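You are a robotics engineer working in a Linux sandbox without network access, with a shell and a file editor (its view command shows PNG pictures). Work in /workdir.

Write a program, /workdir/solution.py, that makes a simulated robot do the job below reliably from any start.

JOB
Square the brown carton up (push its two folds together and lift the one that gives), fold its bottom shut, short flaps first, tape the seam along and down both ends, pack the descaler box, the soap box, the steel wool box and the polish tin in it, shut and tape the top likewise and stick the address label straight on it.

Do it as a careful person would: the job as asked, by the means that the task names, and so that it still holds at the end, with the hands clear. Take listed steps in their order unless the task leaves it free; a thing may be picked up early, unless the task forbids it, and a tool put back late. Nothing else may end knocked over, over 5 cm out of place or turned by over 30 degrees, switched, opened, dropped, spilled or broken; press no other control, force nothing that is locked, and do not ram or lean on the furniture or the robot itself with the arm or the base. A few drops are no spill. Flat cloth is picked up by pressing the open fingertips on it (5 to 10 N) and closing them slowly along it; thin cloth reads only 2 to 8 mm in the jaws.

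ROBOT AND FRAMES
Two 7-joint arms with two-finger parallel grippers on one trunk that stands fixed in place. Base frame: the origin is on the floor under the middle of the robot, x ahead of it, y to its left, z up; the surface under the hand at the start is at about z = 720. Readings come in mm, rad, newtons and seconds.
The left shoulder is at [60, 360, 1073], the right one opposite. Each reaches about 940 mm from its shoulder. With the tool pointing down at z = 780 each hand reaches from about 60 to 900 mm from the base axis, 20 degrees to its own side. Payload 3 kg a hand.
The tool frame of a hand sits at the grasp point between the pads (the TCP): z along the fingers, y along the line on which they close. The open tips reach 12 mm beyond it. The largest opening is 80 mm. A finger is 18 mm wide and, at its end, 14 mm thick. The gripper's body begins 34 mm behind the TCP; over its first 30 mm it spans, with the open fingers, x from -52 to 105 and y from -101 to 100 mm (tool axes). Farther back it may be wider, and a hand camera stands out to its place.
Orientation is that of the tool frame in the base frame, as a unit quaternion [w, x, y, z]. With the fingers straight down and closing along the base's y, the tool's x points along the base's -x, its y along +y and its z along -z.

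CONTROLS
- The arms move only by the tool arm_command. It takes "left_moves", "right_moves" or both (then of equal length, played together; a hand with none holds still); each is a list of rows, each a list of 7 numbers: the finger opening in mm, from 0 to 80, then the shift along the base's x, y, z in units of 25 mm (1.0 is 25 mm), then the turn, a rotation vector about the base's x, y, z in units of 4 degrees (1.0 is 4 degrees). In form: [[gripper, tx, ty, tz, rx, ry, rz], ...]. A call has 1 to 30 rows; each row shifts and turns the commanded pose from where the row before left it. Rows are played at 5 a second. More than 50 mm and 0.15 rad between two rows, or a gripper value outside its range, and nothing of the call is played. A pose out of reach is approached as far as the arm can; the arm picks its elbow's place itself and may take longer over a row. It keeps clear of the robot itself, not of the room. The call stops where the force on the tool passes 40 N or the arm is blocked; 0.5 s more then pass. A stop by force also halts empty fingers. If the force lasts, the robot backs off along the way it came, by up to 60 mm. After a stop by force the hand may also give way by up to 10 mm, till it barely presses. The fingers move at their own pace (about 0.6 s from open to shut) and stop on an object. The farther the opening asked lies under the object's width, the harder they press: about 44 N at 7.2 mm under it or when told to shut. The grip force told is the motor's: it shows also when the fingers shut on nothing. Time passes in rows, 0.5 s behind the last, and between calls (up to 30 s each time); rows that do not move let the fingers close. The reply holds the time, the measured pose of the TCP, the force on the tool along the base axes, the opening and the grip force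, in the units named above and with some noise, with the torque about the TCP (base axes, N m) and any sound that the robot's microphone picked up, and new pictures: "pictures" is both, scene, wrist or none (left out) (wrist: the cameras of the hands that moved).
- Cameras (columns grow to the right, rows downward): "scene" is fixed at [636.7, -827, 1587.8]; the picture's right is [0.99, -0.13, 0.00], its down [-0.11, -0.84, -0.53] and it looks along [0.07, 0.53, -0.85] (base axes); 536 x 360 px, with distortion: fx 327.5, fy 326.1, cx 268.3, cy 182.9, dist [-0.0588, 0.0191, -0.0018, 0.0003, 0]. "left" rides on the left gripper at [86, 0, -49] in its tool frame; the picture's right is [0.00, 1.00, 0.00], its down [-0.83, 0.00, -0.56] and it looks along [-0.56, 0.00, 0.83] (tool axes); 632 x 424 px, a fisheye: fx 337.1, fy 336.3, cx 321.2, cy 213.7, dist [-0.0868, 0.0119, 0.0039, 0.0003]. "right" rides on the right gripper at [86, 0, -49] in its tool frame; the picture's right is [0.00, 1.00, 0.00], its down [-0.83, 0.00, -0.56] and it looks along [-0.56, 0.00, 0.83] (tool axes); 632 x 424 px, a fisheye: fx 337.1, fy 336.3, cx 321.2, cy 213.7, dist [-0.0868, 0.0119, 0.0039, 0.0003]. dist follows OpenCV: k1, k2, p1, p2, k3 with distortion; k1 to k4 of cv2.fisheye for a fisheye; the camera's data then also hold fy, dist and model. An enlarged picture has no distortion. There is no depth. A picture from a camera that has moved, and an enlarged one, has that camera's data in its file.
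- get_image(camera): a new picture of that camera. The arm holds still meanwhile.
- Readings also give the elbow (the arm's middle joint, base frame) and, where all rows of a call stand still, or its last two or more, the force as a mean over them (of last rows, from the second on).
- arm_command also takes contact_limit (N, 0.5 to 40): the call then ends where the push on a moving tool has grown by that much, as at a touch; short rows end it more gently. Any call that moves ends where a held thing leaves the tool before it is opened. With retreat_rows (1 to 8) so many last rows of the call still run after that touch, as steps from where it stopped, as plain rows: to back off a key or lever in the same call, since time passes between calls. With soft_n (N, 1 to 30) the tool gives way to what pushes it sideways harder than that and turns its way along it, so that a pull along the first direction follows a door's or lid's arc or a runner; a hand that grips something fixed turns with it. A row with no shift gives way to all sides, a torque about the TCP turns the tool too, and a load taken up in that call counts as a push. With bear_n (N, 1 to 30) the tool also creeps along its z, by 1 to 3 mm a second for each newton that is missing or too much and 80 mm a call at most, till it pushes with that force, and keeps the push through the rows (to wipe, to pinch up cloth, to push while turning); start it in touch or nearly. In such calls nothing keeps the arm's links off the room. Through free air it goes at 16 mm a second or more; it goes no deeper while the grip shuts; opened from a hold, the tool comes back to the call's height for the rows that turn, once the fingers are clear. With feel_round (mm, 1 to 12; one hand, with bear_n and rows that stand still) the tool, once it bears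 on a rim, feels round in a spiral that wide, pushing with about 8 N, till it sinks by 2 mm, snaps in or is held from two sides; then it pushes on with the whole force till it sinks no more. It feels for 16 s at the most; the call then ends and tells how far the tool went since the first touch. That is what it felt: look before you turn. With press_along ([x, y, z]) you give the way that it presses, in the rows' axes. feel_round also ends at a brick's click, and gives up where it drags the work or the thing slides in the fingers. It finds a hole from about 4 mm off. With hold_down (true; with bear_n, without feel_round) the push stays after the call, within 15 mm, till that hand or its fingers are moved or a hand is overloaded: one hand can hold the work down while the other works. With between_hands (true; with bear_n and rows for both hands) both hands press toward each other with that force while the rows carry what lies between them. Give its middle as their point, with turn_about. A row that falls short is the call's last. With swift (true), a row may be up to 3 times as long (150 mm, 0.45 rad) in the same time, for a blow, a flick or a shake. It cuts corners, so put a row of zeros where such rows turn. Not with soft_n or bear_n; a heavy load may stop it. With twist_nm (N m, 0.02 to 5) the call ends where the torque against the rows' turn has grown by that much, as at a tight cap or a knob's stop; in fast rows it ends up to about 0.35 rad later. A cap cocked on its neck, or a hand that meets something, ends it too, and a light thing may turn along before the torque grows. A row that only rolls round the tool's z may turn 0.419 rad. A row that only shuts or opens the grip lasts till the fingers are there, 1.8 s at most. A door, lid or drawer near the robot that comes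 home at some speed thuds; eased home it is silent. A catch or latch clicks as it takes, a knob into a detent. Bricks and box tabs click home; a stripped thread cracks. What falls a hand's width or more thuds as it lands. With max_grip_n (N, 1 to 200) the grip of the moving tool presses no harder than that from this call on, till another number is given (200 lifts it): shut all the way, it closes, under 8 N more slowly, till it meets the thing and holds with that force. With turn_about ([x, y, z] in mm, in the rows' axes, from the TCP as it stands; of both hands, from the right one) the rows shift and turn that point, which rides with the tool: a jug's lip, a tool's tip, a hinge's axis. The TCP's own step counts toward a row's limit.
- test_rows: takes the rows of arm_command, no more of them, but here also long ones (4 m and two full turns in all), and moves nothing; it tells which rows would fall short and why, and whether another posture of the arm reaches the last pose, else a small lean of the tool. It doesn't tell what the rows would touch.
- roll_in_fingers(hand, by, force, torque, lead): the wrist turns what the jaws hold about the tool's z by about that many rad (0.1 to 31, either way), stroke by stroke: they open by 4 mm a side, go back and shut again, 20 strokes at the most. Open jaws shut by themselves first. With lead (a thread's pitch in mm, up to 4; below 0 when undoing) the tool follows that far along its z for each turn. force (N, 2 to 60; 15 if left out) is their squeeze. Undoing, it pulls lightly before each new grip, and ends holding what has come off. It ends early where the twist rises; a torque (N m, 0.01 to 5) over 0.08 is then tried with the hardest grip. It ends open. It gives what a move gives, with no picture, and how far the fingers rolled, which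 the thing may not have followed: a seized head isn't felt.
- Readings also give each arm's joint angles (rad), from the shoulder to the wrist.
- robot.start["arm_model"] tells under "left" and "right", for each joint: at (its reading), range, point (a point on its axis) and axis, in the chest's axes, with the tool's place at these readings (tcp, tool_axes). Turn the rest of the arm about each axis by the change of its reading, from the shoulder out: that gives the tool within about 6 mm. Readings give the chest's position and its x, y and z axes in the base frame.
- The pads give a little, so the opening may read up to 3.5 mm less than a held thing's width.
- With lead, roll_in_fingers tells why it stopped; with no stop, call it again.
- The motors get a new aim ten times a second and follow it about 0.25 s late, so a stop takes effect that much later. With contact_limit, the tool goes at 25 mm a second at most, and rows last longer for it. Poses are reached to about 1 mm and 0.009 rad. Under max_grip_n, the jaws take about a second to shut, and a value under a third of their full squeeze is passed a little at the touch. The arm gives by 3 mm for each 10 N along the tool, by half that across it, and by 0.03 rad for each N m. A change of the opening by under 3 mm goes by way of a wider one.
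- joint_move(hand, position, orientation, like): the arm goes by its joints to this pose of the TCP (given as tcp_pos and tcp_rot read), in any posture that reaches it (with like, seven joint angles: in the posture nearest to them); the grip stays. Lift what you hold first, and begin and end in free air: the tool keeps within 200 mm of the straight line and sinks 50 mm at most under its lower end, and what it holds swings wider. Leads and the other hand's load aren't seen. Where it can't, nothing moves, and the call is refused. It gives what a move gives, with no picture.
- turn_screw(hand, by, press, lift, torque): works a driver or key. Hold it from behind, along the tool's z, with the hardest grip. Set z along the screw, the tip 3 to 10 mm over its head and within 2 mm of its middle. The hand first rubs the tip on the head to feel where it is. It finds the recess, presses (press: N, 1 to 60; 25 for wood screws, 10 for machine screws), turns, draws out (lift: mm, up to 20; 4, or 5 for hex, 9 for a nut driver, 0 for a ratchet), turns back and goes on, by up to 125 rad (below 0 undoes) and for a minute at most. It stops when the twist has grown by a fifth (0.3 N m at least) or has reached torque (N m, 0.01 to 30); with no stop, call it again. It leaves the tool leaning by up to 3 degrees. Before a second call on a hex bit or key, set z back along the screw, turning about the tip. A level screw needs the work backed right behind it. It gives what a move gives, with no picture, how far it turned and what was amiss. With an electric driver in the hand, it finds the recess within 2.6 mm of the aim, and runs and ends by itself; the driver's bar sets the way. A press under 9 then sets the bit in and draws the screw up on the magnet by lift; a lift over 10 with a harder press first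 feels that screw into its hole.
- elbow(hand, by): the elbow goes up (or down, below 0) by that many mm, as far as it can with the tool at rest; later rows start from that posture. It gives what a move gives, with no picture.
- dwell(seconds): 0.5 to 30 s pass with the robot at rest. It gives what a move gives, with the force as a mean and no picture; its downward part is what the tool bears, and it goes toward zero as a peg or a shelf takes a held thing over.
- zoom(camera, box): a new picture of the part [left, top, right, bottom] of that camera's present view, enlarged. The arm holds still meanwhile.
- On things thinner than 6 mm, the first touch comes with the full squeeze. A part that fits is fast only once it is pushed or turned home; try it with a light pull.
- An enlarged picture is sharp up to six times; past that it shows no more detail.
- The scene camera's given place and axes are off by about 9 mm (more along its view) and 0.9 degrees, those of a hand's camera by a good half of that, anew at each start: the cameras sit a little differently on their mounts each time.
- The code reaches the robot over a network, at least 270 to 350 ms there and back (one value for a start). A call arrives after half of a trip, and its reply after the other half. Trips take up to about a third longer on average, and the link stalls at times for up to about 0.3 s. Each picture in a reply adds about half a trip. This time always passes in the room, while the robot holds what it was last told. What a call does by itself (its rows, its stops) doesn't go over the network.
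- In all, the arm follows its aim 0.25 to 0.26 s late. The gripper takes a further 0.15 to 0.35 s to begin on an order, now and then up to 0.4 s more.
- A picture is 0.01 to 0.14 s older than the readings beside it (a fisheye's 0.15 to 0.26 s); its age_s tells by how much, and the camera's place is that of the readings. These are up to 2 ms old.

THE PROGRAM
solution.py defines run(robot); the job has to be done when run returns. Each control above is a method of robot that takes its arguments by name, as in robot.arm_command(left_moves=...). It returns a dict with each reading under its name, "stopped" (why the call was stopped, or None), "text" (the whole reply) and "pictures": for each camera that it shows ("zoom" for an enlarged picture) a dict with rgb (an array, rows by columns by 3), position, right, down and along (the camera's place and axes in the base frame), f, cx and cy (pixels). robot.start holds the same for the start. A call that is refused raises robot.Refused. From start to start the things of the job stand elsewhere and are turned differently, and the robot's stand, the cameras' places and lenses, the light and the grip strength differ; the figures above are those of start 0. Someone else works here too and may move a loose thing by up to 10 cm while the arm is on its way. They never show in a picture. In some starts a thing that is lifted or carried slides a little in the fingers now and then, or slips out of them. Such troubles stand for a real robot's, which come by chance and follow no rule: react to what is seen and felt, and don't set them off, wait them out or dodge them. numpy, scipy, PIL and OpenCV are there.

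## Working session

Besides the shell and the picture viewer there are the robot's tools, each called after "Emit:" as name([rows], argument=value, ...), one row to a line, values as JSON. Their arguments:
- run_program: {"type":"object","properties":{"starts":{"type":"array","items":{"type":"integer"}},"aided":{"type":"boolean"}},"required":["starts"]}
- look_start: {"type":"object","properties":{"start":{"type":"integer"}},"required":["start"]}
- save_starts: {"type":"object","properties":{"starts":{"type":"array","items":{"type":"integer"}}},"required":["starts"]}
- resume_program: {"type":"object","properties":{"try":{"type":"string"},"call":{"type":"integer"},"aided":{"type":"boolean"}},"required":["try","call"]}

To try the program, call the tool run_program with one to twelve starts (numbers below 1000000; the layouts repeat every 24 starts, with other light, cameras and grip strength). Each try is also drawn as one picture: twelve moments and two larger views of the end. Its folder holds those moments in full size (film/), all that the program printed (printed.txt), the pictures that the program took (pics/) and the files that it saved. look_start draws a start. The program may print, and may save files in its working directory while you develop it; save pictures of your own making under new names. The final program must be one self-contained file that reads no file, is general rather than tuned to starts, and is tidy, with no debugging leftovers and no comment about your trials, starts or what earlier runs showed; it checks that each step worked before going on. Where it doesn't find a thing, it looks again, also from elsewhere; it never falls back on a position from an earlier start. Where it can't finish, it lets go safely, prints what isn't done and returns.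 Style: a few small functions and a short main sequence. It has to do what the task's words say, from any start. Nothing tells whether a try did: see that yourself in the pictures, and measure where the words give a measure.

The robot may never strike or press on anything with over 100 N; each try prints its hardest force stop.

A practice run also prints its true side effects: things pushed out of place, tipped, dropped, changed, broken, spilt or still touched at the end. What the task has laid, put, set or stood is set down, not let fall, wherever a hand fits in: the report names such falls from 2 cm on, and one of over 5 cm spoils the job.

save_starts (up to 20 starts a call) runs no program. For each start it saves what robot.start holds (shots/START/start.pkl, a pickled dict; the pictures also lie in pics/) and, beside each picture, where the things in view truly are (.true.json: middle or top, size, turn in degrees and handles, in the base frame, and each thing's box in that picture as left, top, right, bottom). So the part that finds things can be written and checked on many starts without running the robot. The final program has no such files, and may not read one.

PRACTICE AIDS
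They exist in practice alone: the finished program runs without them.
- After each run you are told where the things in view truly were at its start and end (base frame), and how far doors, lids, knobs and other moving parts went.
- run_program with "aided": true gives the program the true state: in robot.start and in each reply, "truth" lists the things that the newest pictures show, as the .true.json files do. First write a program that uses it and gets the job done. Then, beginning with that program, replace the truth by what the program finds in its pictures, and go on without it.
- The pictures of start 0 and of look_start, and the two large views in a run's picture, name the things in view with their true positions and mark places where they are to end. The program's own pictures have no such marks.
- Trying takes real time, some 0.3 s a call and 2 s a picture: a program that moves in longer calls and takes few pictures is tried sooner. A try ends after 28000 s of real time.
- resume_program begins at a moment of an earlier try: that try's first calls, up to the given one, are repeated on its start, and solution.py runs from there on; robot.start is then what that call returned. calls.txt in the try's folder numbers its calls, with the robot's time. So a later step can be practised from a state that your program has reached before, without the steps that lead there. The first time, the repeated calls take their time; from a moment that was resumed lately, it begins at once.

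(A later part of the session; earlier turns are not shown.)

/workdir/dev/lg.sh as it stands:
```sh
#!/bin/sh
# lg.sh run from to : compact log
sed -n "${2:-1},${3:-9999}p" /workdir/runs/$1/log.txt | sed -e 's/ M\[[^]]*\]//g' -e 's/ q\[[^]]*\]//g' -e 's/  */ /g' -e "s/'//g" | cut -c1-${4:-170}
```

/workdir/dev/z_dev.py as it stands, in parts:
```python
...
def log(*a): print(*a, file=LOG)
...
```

```bash
cd /workdir; sh dev/lg.sh 086_start209 436 497 | cut -c1-170
```

```text
398 925s level_short/crease_short:844 
399 927s level_short/crease_short:845 r[521,-334,789] F[1,0,1] g79.8 
400 930s level_short/crease_short:847 r[536,-334,929] F[1,0,-1] g79.7 
401 932s level_short/find_open:785 r[640,-315,1072] F[0,0,0] g79.7 
 box ((640.6,-314.4/-5.1 s0.50), [-1.5, 94.5]) ([645.0, -229.0, 772.0], -5.0, 90) {leftT: 95, backwall: 92, frontB: 90, backB: 90, leftB: 90}
 ERR(-0.1,1.1/-0.1)
404 936s level_short/fold_short:827 r[760,-349,931] F[0,-1,0] g31.8 
405 938s level_short/fold_short:828 r[761,-351,917] F[0,-1,0] g0.0 touch 
406 943s level_short/fold_short:829 r[678,-345,809] F[1,-1,2] g0.0 
407 946s level_short/fold_short:830 r[699,-348,914] F[0,0,1] g0.0 
408 948s level_short/find_open:785 r[641,-314,1074] F[0,0,0] g79.7 
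 box ((642.6,-314.4/-5.1 s0.51), [57.0, 96.0]) ([647.0, -228.0, 772.0], -5.0, 90) {rightT: 57, leftT: 95, backwall: 92, frontB: 90, backB: 90, leftB: 90, rightB: 90}
 ERR(-0.1,0.1/-0.1)
411 951s fold_in_turn/left_beside:876 l[480,260,1080] F[1,0,1] g0.4 
412 953s fold_in_turn/left_beside:877 J l[613,-48,1020] F[0,0,0] g0.4 
413 957s fold_longs/fold_in_turn:932 r[719,-339,832] F[2,0,6] g0.0 
414 959s fold_in_turn/fold_long:888 l[609,-184,900] F[0,0,0] g0.4 
415 964s fold_in_turn/fold_long:889 l[600,-282,840] F[0,-1,5] g0.4 
416 967s fold_longs/fold_in_turn:934 B l[600,-282,839] F[0,0,13] g0.4 
417 968s fold_longs/fold_in_turn:935 r[746,-381,969] F[0,0,-1] g0.0 
418 972s fold_in_turn/right_beside:882 r[668,-486,1017] F[-1,0,0] g0.0 
419 976s fold_in_turn/right_beside:883 r[667,-480,895] F[-1,0,0] g0.0 
420 978s fold_in_turn/fold_long:888 r[669,-446,895] F[1,-1,0] g0.0 
421 983s fold_in_turn/fold_long:889 r[680,-355,839] F[-2,-4,5] g0.0 
422 985s fold_in_turn/take_over:906 B r[680,-355,839] F[-5,-3,13] g0.0 
423 986s take_over/press_at:894 l[600,-280,855] F[2,2,1] g0.4 
424 988s take_over/press_at:895 l[611,-312,853] F[-1,-1,2] g0.4 
425 989s take_over/press_at:896 l[612,-312,850] F[0,-2,2] g0.4 touch 
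426 992s take_over/press_at:897 B l[611,-313,839] F[-6,1,16] g0.4 
427 994s fold_in_turn/take_over:908 r[676,-484,943] F[0,0,0] g0.0 
 state ([645.0, -229.0, 772.0], -3.0, 90) {frontT: 88, backT: 90, rightT: 90, leftT: 94, backwall: 92, frontB: 90, backB: 90, leftB: 90, rightB: 90} []
429 1000s fold_longs/find_shut:797 r[643,-310,1052] F[0,0,0] g80.2 
 shut (643.2,-315.4/-3.2 s0.45) None {leftT: 94, frontT: 88, backT: 90, rightT: 90, backwall: 92, leftB: 90, frontB: 90, backB: 90}
 no truth find_shut brown carton
===== 6 tape the top after call 431
432 1005s drag_gun/find_gun:562 r[620,-724,1078] F[1,0,0] g80.2 
 gun (740.0,-775.4/0.5 s0.71)
 no truth find_gun blue tape gun
434 1009s take_gun/drag_gun:993 r[674,-792,799] F[1,-1,1] g56.3 
435 1012s take_gun/drag_gun:994 r[676,-792,751] F[0,0,0] g56.3 
436 1015s take_gun/drag_gun:994 r[675,-792,752] F[-1,0,3] g21.8 
437 1016s take_gun/drag_gun:996 r[660,-789,752] F[0,2,5] g21.8 
438 1018s take_gun/drag_gun:997 r[660,-789,750] F[0,1,0] g32.1 
439 1022s lay_tape/take_gun:1003 r[703,-790,750] F[0,0,0] g32.1 
440 1024s lay_tape/take_gun:1004 r[704,-790,750] F[2,0,0] g22.0 
441 1026s lay_tape/take_gun:1005 r[704,-788,764] F[0,1,-4] g22.0 
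442 1028s lay_tape/take_gun:1006 r[676,-718,853] F[0,1,2] g0.0 STOP row 9 (right hand): the held thing left the tool; the commanded pose is now the measured 
 MISS lay_tape stopped in row 9 (right hand): the held thing left the tool; the commanded pose is now the measured one
 state None {leftT: 94, frontT: 88, backT: 90, rightT: 90, backwall: 92, leftB: 90, frontB: 90, backB: 90} [(blue tape gun, [707.0, -762.0, 749.0], -5.0, 0)]
444 1031s back_off/withdraw:414 r[675,-719,852] F[-1,0,0] g12.3 
445 1032s back_off/withdraw:416 r[674,-718,896] F[0,0,0] g12.3 
446 1034s back_off/withdraw:418 r[676,-719,1019] F[0,0,-1] g12.3 
447 1036s tape_seam/back_off:422 J r[560,-720,1081] F[1,0,1] g12.3 
448 1038s drag_gun/find_gun:562 r[622,-720,1080] F[1,-1,0] g79.9 
 gun (707.6,-759.4/-5.1 s0.73)
 no truth find_gun blue tape gun
450 1041s take_gun/drag_gun:993 r[637,-772,796] F[0,0,0] g55.7 
451 1045s take_gun/drag_gun:994 r[640,-772,748] F[0,0,0] g55.7 
452 1047s take_gun/drag_gun:994 r[640,-772,748] F[-2,0,1] g21.8 
453 1049s take_gun/drag_gun:996 r[662,-790,749] F[0,0,-3] g21.8 
454 1051s take_gun/drag_gun:997 r[663,-790,750] F[1,0,0] g31.8 
455 1054s lay_tape/take_gun:1003 r[705,-789,750] F[-1,0,1] g31.8 
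```

View /workdir/runs/086_start211/film.png

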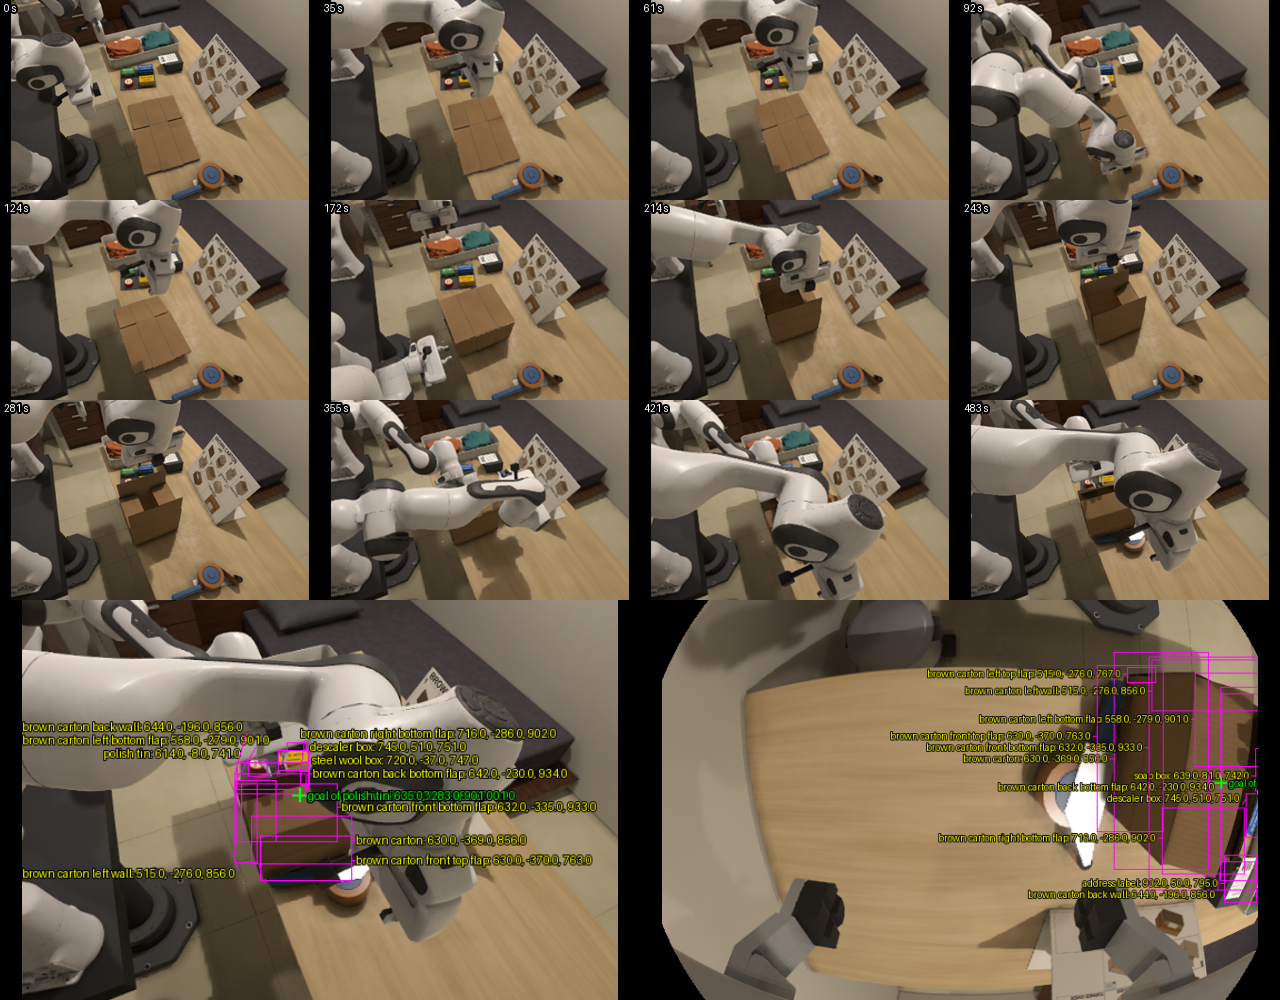

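```bash
cd /workdir; cat > dev/lc.sh <<'E'
#!/bin/sh
# lc.sh RUN FROMCALL TOCALL [width]
awk -v a=$2 -v b=$3 '$1+0>=a&&$1~/^[0-9]+$/{on=1} $1+0>b&&$1~/^[0-9]+$/{on=0} on' /workdir/runs/$1/log.txt | sed -e 's/  */ /g' -e "s/'//g" -e 's/approached as far as the arm can//' -e 's/; the commanded.*TXT/ TXT/' | cut -c1-${4:-200}
E
sh dev/lc.sh 086_start211 141 151 260; echo; sh dev/lc.sh 086_start209 478 497; echo; sh dev/lc.sh 086_start195 481 498 240
```

```text
141 350s run_gun/tape_far_end:1023 r[816,-309,1026] F[0,1,-4] M[0.1,0.1,-0.0] g21.8 
142 352s run_gun/tape_far_end:1025 r[805,-308,1027] F[2,-1,0] M[0.0,-0.0,0.0] g27.5 touch 
143 353s run_gun/tape_far_end:1027 r[805,-308,1027] F[1,0,3] M[0.0,0.1,-0.0] g22.2 
144 355s run_gun/tape_far_end:1028 B r[802,-308,1027] F[1,0,3] M[0.0,0.0,-0.0] g22.0 
145 357s run_gun/tape_far_end:1029 B r[796,-309,1071] F[2,0,-4] M[-0.0,-0.4,-0.0] g21.9 
146 358s run_gun/tape_far_end:1030 r[794,-308,1072] F[2,0,-5] M[0.1,-0.6,-0.0] g21.9 
147 361s run_gun/climb_edge:1036 r[754,-309,1094] F[4,1,-4] M[0.1,-0.6,-0.1] g22.4 
148 363s run_gun/climb_edge:1040 r[754,-309,1100] F[2,0,-5] M[-0.0,-0.4,-0.0] g22.4 
149 365s run_gun/climb_edge:1039 B r[755,-310,1088] F[4,1,-2] M[0.2,-0.5,-0.1] g22.4 
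150 366s tape_seam/lay_tape:1096 r[754,-310,1137] F[1,0,-4] M[-0.1,-0.3,-0.0] g22.4 
151 369s tape_seam/lay_tape:1096 r[596,-394,1137] F[0,0,0] M[0.0,0.0,0.0] g0.1 STOP row 9 (right hand): the held thing left the tool; the commanded pose is now the measured 

478 1109s tape_near_end/tape_near_end:1054 B r[345,-298,827] F[-5,0,-4] M[0.0,0.4,0.1] g21.9 q[-0.8,0.6,0.3,2.6,1.0,1.4,-1.4] TXT [heard: rip]
479 1112s tape_near_end/tape_near_end:1058 r[432,-302,926] F[-7,-2,-4] M[-0.0,1.1,0.1] g21.9 q[-0.7,0.3,0.3,2.5,1.2,1.6,-0.3] TXT [heard: snap, rip, snap]
480 1114s tape_near_end/tape_near_end:1059 r[391,-299,1031] F[0,0,-3] M[-0.0,0.2,-0.0] g21.9 
481 1115s tape_seam/lay_tape:1096 r[391,-299,1034] F[0,0,-4] M[0.0,0.2,-0.0] g21.9 
482 1118s tape_seam/lay_tape:1096 r[461,-455,1050] F[0,-1,-3] M[0.0,0.2,-0.0] g21.9 
483 1122s lay_tape/return_gun:1011 r[711,-797,901] F[0,0,-4] M[-0.1,0.2,-0.0] g21.9 
484 1124s lay_tape/return_gun:1012 r[709,-796,799] F[0,0,-3] M[-0.1,0.2,-0.0] g21.9 
485 1127s lay_tape/return_gun:1013 r[713,-797,778] F[-1,-1,2] M[0.0,0.0,0.0] g0.2 STOP row 8 (right hand): the force on the tool passed its limit at 40 N (the readings are from 
486 1129s lay_tape/return_gun:1014 r[713,-797,778] F[0,0,1] M[-0.0,0.0,-0.0] g56.4 
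487 1131s lay_tape/return_gun:1015 r[698,-798,978] F[0,0,-1] M[0.0,-0.0,0.0] g56.4 
488 1134s lay_tape/find_shut:797 r[644,-313,1057] F[0,-1,-1] M[-0.0,0.0,0.0] g80.0 
 shut (644.6,-314.4/-3.4 s0.61) ([647.0, -229.0, 772.0], -4.0, 90) {frontT: 90, leftT: 94, backT: 90, frontB: 90, rightT: 90, leftB: 90, backB: 90, backwall: 92}
 ERR(0.3,1.1/0.6)
 shows tape True
 state True ([647.0, -229.0, 772.0], -4.0, 90) {frontT: 90, leftT: 94, backT: 90, frontB: 90, rightT: 90, leftB: 90, backB: 90, backwall: 92} []
492 1138s tape_seam/lift_off:901 l[618,-40,987] F[0,0,0] M[0.0,0.0,0.0] g0.4 
493 1142s gun_is_back/find_gun:562 r[618,-726,1082] F[0,1,0] M[0.0,0.0,0.0] g80.0 
 gun (739.6,-780.6/2.6 s0.70)
 ERR(0.6,3.4/-0.4)
495 1146s tape_seam/find_shut:797 r[644,-312,1059] F[0,0,0] M[-0.0,-0.0,-0.0] g80.0 
 shut (644.6,-314.0/-3.6 s0.60) ([647.0, -229.0, 772.0], -4.0, 90) {frontT: 90, backT: 90, rightT: 90, leftT: 94, backwall: 92, frontB: 90, backB: 90}
 ERR(0.3,1.5/0.4)
===== 7 stick the label on after call 497

481 1138s stick_label/peel_label:1402 r[658,-221,1040] F[0,0,0] M[-0.0,0.0,-0.0] g40.0 
482 1141s stick_label/peel_label:1403 J r[701,-198,1002] F[0,1,1] M[-0.0,-0.0,0.0] g40.0 q[0.4,0.3,-0.1,2.1,-1.5,0.4,0.3] 
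483 1144s stick_label/peel_label:1404 r[818,39,810] F[0,2,0] M[0.0,0.0,0.0] g40.0 
484 1147s stick_label/peel_label:1405 r[869,40,802] F[0,0,0] M[0.0,0.0,-0.0] g40.0 
485 1150s stick_label/peel_label:1406 r[870,42,816] F[0,-1,1] M[-0.0,0.1,-0.0] g0.3 
486 1154s stick_label/peel_label:1407 r[839,40,872] F[0,0,0] M[0.0,0.0,-0.0] g0.3 
487 1156s stick_label/peel_label:1408 r[792,33,943] F[0,0,-1] M[0.0,0.0,-0.0] g0.3 
 brightness 68.30599445107202
489 1161s stick_label/lay_label:1420 r[602,-297,944] F[0,1,-1] M[-0.0,-0.0,0.0] g0.3 
490 1166s stick_label/lay_label:1421 r[570,-301,856] F[0,0,0] M[-0.1,-0.0,-0.0] g0.3 q[-0.8,0.6,0.9,2.7,0.1,-0.6,-1.9] TXT [right hand out of reach, : row 19 (row 19: joint 6 at its end (1 is at the shoulder); short by 6.0 mm and 0.0 rad)]
491 1167s lay_label/left_beside:876 l[480,260,1080] F[0,0,-1] M[0.0,-0.0,0.0] g0.0 
492 1170s lay_label/left_beside:877 J l[655,-54,1021] F[1,0,0] M[0.0,-0.0,0.0] g0.0 q[0.3,0.5,0.3,1.7,1.0,0.8,1.4] 
493 1171s lay_label/press_at:894 l[654,-53,1042] F[0,-1,0] M[-0.0,0.0,-0.0] g0.0 
494 1174s lay_label/press_at:895 l[651,-255,861] F[1,0,-1] M[-0.0,0.0,-0.0] g0.0 
495 1177s lay_label/press_at:896 l[653,-255,840] F[0,0,0] M[-0.0,0.0,-0.0] g0.0 touch 
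496 1180s lay_label/press_at:897 B l[653,-255,840] F[1,-1,8] M[-0.0,0.0,0.0] g0.0 
497 1182s stick_label/lay_label:1424 r[568,-300,857] F[0,0,0] M[-0.0,0.0,-0.0] g11.7 
498 1184s stick_label/lay_label:1425 r[555,-302,860] F[0,0,0] M[0.0,0.0,0.0] g11.7 q[-0.9,0.6,0.9,2.7,0.0,-0.6,-1.9] TXT [right hand out of reach, : row 6 (row 6: joint 6 at its end (1 is at the shoulder); short by 4.0 mm and 0.0 rad)]
```

```bash
cd /workdir; for r in runs/082_* runs/086_*; do grep "tape_far_end" $r/log.txt | sed -e 's/.*tape_far_end:\([0-9]*\).* F\(\[[^]]*\]\).* g\([0-9.]*\) *\(touch\)\?/\2\3/' -e 's/ *q\[[^]]*\] *TXT//' -e "s/\['heard: /</" -e "s/'\]/>/" | awk -v r=$(basename $r) '{a=a" "$0} NR%7==0{print r,a;a=""}' | sed 's/  */ /g' | cut -d' ' -f1,3-; done; ls -d runs/*122*; grep "tape_far_end" runs/*122*/log.txt | cut -c1-150 | head -8; grep -n "GUN" src/c_things.py; sed -n '/^GUN/,/^$/p' src/c_things.py | head -20; cat dev/x_*.py | grep -n "resumed" | head -3
```

```text
082_start145 [0,0,-4]21.9 [2,0,-4]21.9 [3,0,-4]21.9 [4,0,-4]21.9 [5,0,-4]21.9 <rip, rip> [7,0,-4]21.9
082_start145 [-1,0,-4]21.9 [2,0,-5]21.9q[-0.4,1.3,0.4,0.8,1.0,1.7,1.1] touch TXT <rip> [2,1,-4]21.9 [3,1,-5]21.9 [5,0,-5]21.9 <snap, rip, rip> [6,0,-5]21.9
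082_start146 [0,0,-4]21.8 [1,0,-3]21.8 [2,0,-5]21.8 [4,0,-3]21.8 [5,-1,-4]21.8 <rip, rip> [6,0,-4]22.1
082_start146 [0,0,-5]21.9 [1,0,-5]21.9q[-0.5,1.1,0.4,1.2,1.1,1.5,0.9] touch TXT <rip> [3,0,-4]21.9 [3,0,-4]21.9 [6,0,-4]21.9 <snap, rip, rip> [7,0,-3]22.0
082_start147 [0,0,-5]21.9 [3,0,-4]21.9 [2,-1,-4]21.9 [3,0,-5]21.9 [5,0,-4]22.3 <rip, rip> [6,-1,-4]22.3
082_start147 [-1,0,-3]22.0 [2,1,-4]22.0q[-0.5,1.1,0.4,1.1,1.1,1.6,1.0] touch TXT <rip> [3,0,-4]22.0 [4,0,-4]22.0 [5,1,-5]21.9 <snap, rip, rip> [6,0,-4]21.9
082_start148 [0,0,-5]21.9 [2,0,-4]21.9 [5,-1,-3]22.0 [4,0,-4]22.0 [5,0,-4]22.6 <rip, rip> [3,0,-4]22.6
082_start148 [-1,0,-4]22.1 [1,0,-4]22.1q[-0.5,1.2,0.5,1.0,1.0,1.6,1.0] touch TXT <rip> [6,0,-4]22.2 <snap, rip, snap, rip, snap, rip> [6,0,-3]22.2 [4,1,-4]22.3 <rip> [0,0,-4]22.2
082_start149 [0,0,-4]21.9 [1,0,-4]21.9 [2,-1,-4]21.9 [3,0,-3]21.9 [5,-1,-4]22.0 <rip, rip> [5,-1,-5]22.0
082_start149 [0,0,-5]22.0 [1,1,-4]22.0q[-0.5,1.2,0.4,1.1,1.1,1.6,1.0] touch TXT <rip> [3,0,-4]22.0 [4,0,-4]22.0 [5,-1,-4]21.8 <snap, rip, rip> [6,0,-4]21.8
082_start151 [0,-1,-3]22.3 [2,0,-4]22.3q[-0.4,1.0,0.3,1.1,1.2,1.7,1.1] touch TXT <rip> [2,1,-4]22.3 [3,0,-4]22.3 [5,0,-5]21.9 <rip> [6,0,-4]21.9
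082_start151 [-1,0,-3]21.9 [2,-1,-5]21.9q[-0.5,1.2,0.5,1.1,1.1,1.6,1.0] touch TXT <rip> [2,-1,-4]21.9 [4,0,-5]21.9 [4,0,-4]22.1 <snap, rip, rip> [5,-1,-4]22.2
082_start153 [0,-1,-4]22.0 [2,-1,-3]22.0 [2,0,-3]22.0 [4,0,-4]22.0 [6,0,-5]22.0 <rip, rip> [6,0,-5]22.0
082_start153 [0,0,-4]22.2 [2,-1,-5]22.2q[-0.5,1.1,0.4,1.2,1.1,1.6,0.9] touch TXT <rip> [2,0,-4]22.2 [5,1,-4]22.2 [5,0,-4]22.3 <snap, rip, rip> [5,0,-5]22.3
082_start154 [-1,0,-4]21.8 [1,0,-4]22.1q[-0.4,1.0,0.3,1.1,1.2,1.7,1.0] touch TXT <rip> [6,0,-4]23.1 [6,0,-5]23.3 [6,0,-3]23.4 <rip> [1,0,-4]22.4
082_start154 [0,-1,-5]22.0 [1,0,-4]22.1q[-0.5,1.2,0.6,1.1,1.0,1.5,1.0] touch TXT <rip> [5,0,-4]23.6 [5,0,-4]23.6 [5,-1,-4]23.8 <snap, rip, rip> [2,0,-4]22.5
082_start157 [0,0,-4]21.7 [1,0,-4]21.7 [6,-1,-4]22.8 <rip> [4,-1,-5]22.8 [5,0,-4]22.9 <rip> [2,0,-4]22.4
082_start157 [0,0,-5]21.9 [2,0,-5]21.9q[-0.5,1.1,0.5,1.1,1.0,1.6,1.0] touch TXT <rip> [6,0,-3]23.1 [5,0,-4]23.1 [4,0,-4]23.3 <snap, rip, rip> [2,0,-4]22.2
082_start158 [0,-2,-3]21.9 [3,0,-4]22.0 [6,0,-3]24.3 [6,0,-5]24.2 [6,0,-4]24.3 <rip, rip> [2,0,-4]22.2
082_start158 [0,0,-4]21.7 [1,0,-4]22.0q[-0.5,1.1,0.5,1.2,1.1,1.5,0.9] touch TXT <rip> [6,-1,-4]24.1 [6,-1,-5]23.9 [5,0,-4]24.1 <snap, rip, rip> [2,0,-4]22.2
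082_start159 [-1,0,-4]21.9 [1,0,-4]22.1 [5,-1,-4]23.9 [6,-1,-5]23.9 [6,1,-4]23.9 <rip, rip> [0,-1,-4]22.6
082_start159 [0,1,-4]21.8 [1,1,-4]22.0q[-0.5,1.2,0.5,1.0,1.0,1.6,1.0] touch TXT <rip> [6,0,-4]23.9 [6,0,-3]23.9 [5,0,-4]24.3 <snap, rip, rip> [1,0,-4]22.4
082_start161 [0,-1,-4]21.9 [1,0,-4]21.9 [3,1,-4]21.9 [4,1,-4]21.9 [5,0,-5]21.9 <rip, rip> [6,0,-4]21.7
082_start161 [0,0,-4]21.8 [1,0,-4]21.8q[-0.5,1.2,0.5,1.0,1.0,1.6,1.0] touch TXT <rip> [2,0,-4]21.8 [3,0,-4]21.8 [6,1,-4]21.8 <snap, rip, rip> [6,0,-4]22.4
086_start192 [0,0,-4]21.8 [2,0,-4]21.8 [5,0,-5]25.6 [5,-1,-4]25.7 [3,-1,-4]25.2 <rip, rip> [2,1,-4]22.3
086_start192 [0,0,-4]22.1 [2,0,-4]22.1 [6,0,-4]25.1 <rip> [5,1,-4]25.1 [5,-1,-5]25.2 <snap, rip, rip> [1,1,-4]22.3
086_start194 [-1,0,-3]21.6 [3,-1,-4]21.6 [2,0,-4]21.6 [3,1,-5]21.6 [5,0,-4]21.6 <rip, rip> [6,0,-4]21.6
086_start194 [-1,0,-3]22.1 [1,0,-4]22.1q[-0.5,1.2,0.5,1.1,1.0,1.5,1.0] touch TXT <rip, snap, rip> [2,0,-4]22.1 [4,0,-3]22.1 [5,0,-4]22.1 <snap, rip, rip> [7,1,-4]22.1
086_start195 [0,0,-5]22.1 [3,0,-4]22.1 [6,0,-3]25.2 [6,1,-4]25.3 [6,1,-4]25.5 [1,1,-4]22.5
086_start195 [-1,0,-4]21.8 [2,0,-4]21.8 [6,1,-3]24.8 <rip> [6,0,-4]24.8 [5,0,-4]25.1 <rip> [3,0,-4]22.5
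086_start195 [0,0,-5]21.8 [1,0,-4]21.8 [5,0,-4]24.8 <rip> [4,1,-4]24.8 [5,-1,-4]24.9 <snap, rip, rip> [2,0,-4]22.6
086_start196 [0,0,-5]21.6 [2,0,-3]21.6q[-0.4,1.0,0.3,1.0,1.2,1.7,1.1] touch TXT <rip> [5,0,-4]22.2 [6,0,-5]22.2 [6,0,-5]22.2 <rip> [4,0,-4]22.2
086_start196 [0,0,-4]21.7 [0,0,-5]21.7q[-0.5,1.2,0.5,1.1,1.0,1.6,1.0] touch TXT <rip> [4,0,-4]22.3 [4,0,-4]22.3 [5,0,-4]22.3 <snap, rip, rip> [4,-1,-4]22.3
086_start198 [0,0,-4]21.9 [1,1,-4]21.9q[-0.4,1.0,0.3,1.1,1.2,1.7,1.1] touch TXT <rip> [6,0,-3]23.0 [6,0,-4]23.0 [6,0,-5]23.1 <rip> [1,0,-4]22.4
086_start198 [0,0,-4]21.8 [1,0,-4]21.8q[-0.4,1.1,0.3,1.1,1.2,1.7,1.0] touch TXT <rip> [6,-1,-4]22.9 [6,0,-4]22.9 [6,1,-4]22.8 <snap, rip, rip> [2,1,-4]22.1
086_start200 [1,0,-4]21.7 [2,1,-5]21.7 [1,0,-4]21.7 [3,0,-5]21.7 [4,0,-4]21.7 <rip, rip> [6,0,-4]22.2
086_start200 [0,-1,-4]21.8 [1,1,-4]21.8q[-0.5,1.1,0.5,1.1,1.1,1.5,1.0] touch TXT <rip> [3,0,-4]21.8 [5,0,-4]21.8 [5,0,-4]22.0 <snap, rip, rip> [5,0,-4]22.0
086_start201 [0,0,-5]21.8 [2,-1,-5]21.8q[-0.4,1.0,0.3,1.0,1.2,1.7,1.1] touch TXT <rip> [6,-1,-4]22.7 [6,0,-4]22.7 [5,0,-4]22.8 <rip> [2,1,-4]22.6
086_start201 [0,0,-4]21.7 [1,1,-4]21.7q[-0.5,1.2,0.5,1.0,1.1,1.6,1.0] touch TXT <rip> [6,0,-4]22.7 [6,0,-5]22.7 [6,0,-4]22.8 <snap, rip, rip> [1,0,-4]22.3
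086_start204 [0,0,-5]22.1 [2,-1,-4]22.1 [2,1,-3]22.1 [4,1,-4]22.1 [5,0,-4]21.8 <rip, rip> [6,0,-4]21.8
086_start204 [0,0,-3]21.9 [1,0,-4]21.9q[-0.4,1.1,0.3,1.1,1.2,1.6,0.9] touch TXT <rip> [2,0,-4]21.9 [4,0,-4]21.9 [5,0,-4]21.8 <snap, rip, rip> [5,0,-4]21.8
086_start205 [0,0,-4]22.1 [1,-1,-4]22.1 [2,1,-4]22.1 [4,0,-4]22.1 [5,-1,-4]22.1 <rip, rip> [6,0,-4]22.1
086_start205 [0,0,-5]22.2 [1,1,-4]22.2q[-0.5,1.1,0.4,1.2,1.1,1.5,0.9] touch TXT <rip> [3,0,-5]22.2 [3,0,-4]22.2 [6,0,-4]22.2 <snap, rip, rip> [6,0,-4]22.2
086_start207 [0,0,-4]21.7 [2,1,-5]21.7 [4,1,-4]22.3 [5,0,-4]22.3 [3,0,-5]22.4 [2,0,-5]22.3
086_start207 [0,-1,-3]21.8 [2,0,-4]21.8 [5,0,-6]22.7 [5,0,-3]22.7 [5,1,-4]22.8 <rip, rip> [1,1,-4]22.5
086_start207 [0,0,-4]21.9 [1,0,-3]21.9 [6,0,-3]22.0 [5,0,-4]22.1 [4,-1,-5]22.9 [2,0,-4]22.2
086_start207 [-1,-1,-4]22.0 [0,0,-4]22.0q[-0.5,1.1,0.4,1.1,1.2,1.6,0.9] touch TXT <rip> [6,-1,-4]22.4 [5,-1,-4]22.4 [5,-1,-4]22.3 <snap, rip, rip> [2,1,-4]22.5
086_start209 [0,0,-3]21.6 [1,-1,-4]21.6q[-0.4,1.0,0.3,1.1,1.2,1.7,1.0] touch TXT <rip> [3,0,-3]21.6 [3,0,-4]21.6 [4,1,-3]21.6 <rip> [7,1,-3]21.8
086_start209 [0,0,-4]21.9 [2,1,-5]21.9q[-0.5,1.1,0.4,1.1,1.1,1.6,1.0] touch TXT <rip> [2,-1,-5]21.9 [4,-1,-4]21.9 [4,-1,-4]21.9 <snap, rip, rip> [6,0,-4]21.9
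086_start211 [0,1,-4]21.8 [2,-1,0]27.5 [1,0,3]22.2 [1,0,3]22.0 [2,0,-4]21.9 [2,0,-5]21.9
runs/079_start122
134 340s run_gun/tape_far_end:1013  r[656,-486,1104] F[0,0,-4] M[-0.0,0.2,-0.0] g21.9  
135 343s run_gun/tape_far_end:1014  r[807,-301,1028] F[1,1,2] M[0.1,-0.1,0.0] g22.1  
136 344s run_gun/tape_far_end:1016  r[803,-301,1028] F[1,0,2] M[0.0,0.2,-0.0] g22.0 touch 
137 345s run_gun/tape_far_end:1018  r[803,-301,1028] F[1,-1,5] M[0.0,0.3,0.0] g22.0  
138 347s run_gun/tape_far_end:1019 B r[800,-302,1029] F[2,0,6] M[0.0,-0.0,-0.0] g22.0  
139 349s run_gun/tape_far_end:1020 B r[794,-302,1069] F[2,-1,-4] M[0.1,-0.2,-0.0] g21.8  
140 350s run_gun/tape_far_end:1021  r[792,-302,1069] F[2,0,-3] M[0.0,-0.3,-0.0] g21.8  
21:TAPE_GUN = (rectangle(127, 20, 44, -89, -17) + circle(53.5, 55, 34, 8) + circle(37, 55, 34, 8) + circle(12, 55, 140, -50.5))
47:    left, right, room = resumed(robot, '070_start74', 2)
104:    left, right, room = resumed(robot, '070_start74', 2)
```

```bash
cd /workdir; sed -n 1,100p src/e_square.py; sed -n 40,60p dev/x_gun*.py 2>/dev/null | head -5; ls dev
```

```text
# ---------------------------------------------------------------- looking round

def overhead(x, y, z=1100, heading=0, tilt=15):
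    """A pose from which the camera looks down past the fingers."""
    return vec(x, y, z), rot(Z, heading) @ rot(Y, tilt) @ DOWN


def seek(hand, what, lines, guess, reach, turn, least, poses):
    """Looks for a thing from one pose after another, and farther afield each time, till it shows clearly."""
    for pose in poses:
        view = hand.look(*pose)
        for more in (0, 1):
            found = fit([view], lines, guess, reach + 100 * more, turn + 30 * more)
            if found.score >= least:
                return found
    raise Failed(f'{what} was not found')


def calibrate_cameras(left, right):
    """Takes pictures of the table from several sides to learn how the hands' cameras sit."""
    stops = [(overhead(640, 60), overhead(640, -350)), (overhead(600, 200, 1030, 0, 0), overhead(620, -600)),
             (overhead(700, 130, 1050, -90, 0), overhead(700, -420, 1050, 90, 0)),
             (overhead(660, 60, 1000, 0, 0), overhead(640, -420, 1000, 0, 0)),
             (overhead(680, 100, 1050, 90, 0), overhead(700, -330, 1050, -90, 0))]
    play({hand: [(np.maximum(hand.aim[0], (-np.inf, -np.inf, 1020)), None, 80)] for hand in (left, right)})
    pictures = []
    for at_left, at_right in stops:
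        play({left: [(*at_left, 80)], right: [(*at_right, 80)]}, tail=5, pictures='wrist')
        pictures.append(left.readings['pictures'])
    for hand in (left, right):
        hand.mount = calibrate([taken[hand.name] for taken in pictures])


def find_gun(right, guess, reach, turn):
    poses = [overhead(620 + dx, guess.origin[1] + 60 + dy, 1080) for dx, dy in ((0, 0), (-50, -60), (40, 130))]
    with contextlib.suppress(Failed):
        return seek(right, 'the tape gun', TAPE_GUN, guess, reach, turn, 0.5, poses[:2])
    return seek(right, 'the tape gun', TAPE_GUN, guess, 140, 150, 0.5, poses[::-1])


def find_label(hand, guess, reach, turn):
    poses = [overhead(guess.origin[0] - 200 + dx, guess.origin[1] + 60 * hand.side + dy, 1020, -15 * hand.side, 0)
             for dx, dy in ((0, 0), (-40, -50), (-40, 50))]
    return seek(hand, 'the address label', LABEL, guess, reach, turn, 0.5, poses)


class Room:
    """Where the carton and the things round it were last seen."""

    def __init__(self, left, right):
        self.gun = find_gun(right, Place(725, -690, 8), 110, 30)
        self.carton, self.rise = find_flat(right, Place(710, -290, 0), 120, 32)
        poses = [overhead(640, 60), overhead(600, 160)]
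        self.basket = seek(left, 'the basket', BASKET, Place(800, 280, 0), 110, 6, 0.4, poses)
        self.basket_edge = min(self.basket(x, -144, 0)[1] for x in (-249, 249))
        self.board, self.goods = None, {}
        self.find_goods(left, GOODS)
        middle = np.mean([good.origin for good in self.goods.values()], 0)
        self.board = seek(left, 'the board', BOARD, Place(*middle[:2], 0), 40, 90, 0.4, poses)
        self.board_edge = min(self.board(x, y, 0)[1] for x in (-110, 110) for y in (-85, 85))
        self.label = find_label(left, Place(880, 20, 0, LABEL_HEIGHT), 120, 35)
        park(left)

    def floor(self, point):
        """The height of the board or the table under a point."""
        return BOARD_TOP if not self.board or (np.abs(self.board.local(point)[:2]) < (110, 85)).all() else TABLE

    def workplace(self, height):
        """Where both hands can work on the standing carton; for packing, it leaves the hand room beside the goods."""
        boxes = [good.origin[1] - 205 for name, good in self.goods.items() if name != TIN and height == UPRIGHT]
        return Place(635, min(-310, self.board_edge - 110, *boxes), 0, height)

    def find_good(self, view, name):
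        """Looks for a good by its colour, then fits its shape."""
        spot = spot_good(view, name, Place(0, 0, 0, BOARD_TOP), (520, 850), (self.carton.origin[1] + 95, self.basket_edge - 5))
        if spot is None:
            return None
        good = fit([view], good_lines(GOODS[name][0]), Place(*spot[:2], 0, self.floor(spot)), 45, 90 * (name != TIN))
        return Place(*good.origin[:2], good.yaw * (name != TIN), good.origin[2]) if good.score > 0.4 else None

    def find_goods(self, hand, names):
        missing = set(names)
        for x, y in ((600, 0), (560, -80), (640, -40), (580, -160)):
            view = hand.look(*overhead(x, y, 1040))
            found = {name: self.find_good(view, name) for name in missing}
            self.goods.update({name: good for name, good in found.items() if good})
            missing = {name for name in missing if not found[name]}
            if not missing:
                return
        raise Failed(f'the {min(missing)} was not found')


def park(left):
    left.travel(vec(480, 260, 1080), DOWN)


# ---------------------------------------------------------------- squaring the carton up

an.sh
c.sh
cl.py
e1.py
ed.py
flip.py
gun1.py
gun2.py
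gun3.py
insp.py
k1.py
k2.py
kin.py
label.py
lay.py
lc.sh
lg.sh
lib0.py
mk.sh
mock.py
mock_more.py
mont.py
pack1.py
pack2.py
s12.py
s3.py
s4.py
s5.py
stat.py
t1.py
t_cal.py
t_cal2.py
t_cal3.py
t_cal4.py
t_cal5.py
t_cal6.py
t_cal7.py
t_cal8.py
t_col.py
t_flap.py
t_in.py
t_in2.py
t_in3.py
t_load.py
t_open.py
t_over.py
t_plan.py
t_reach.py
t_reach2.py
t_trace.py
tape_a_full.py
tape_b.py
tape_top.py
tile.py
tl.py
top.py
tp.py
tv.py
u.py
v1.py
x_gun.py
x_label.py
x_pry.py
x_room.py
x_tape.py
z_dev.py
```

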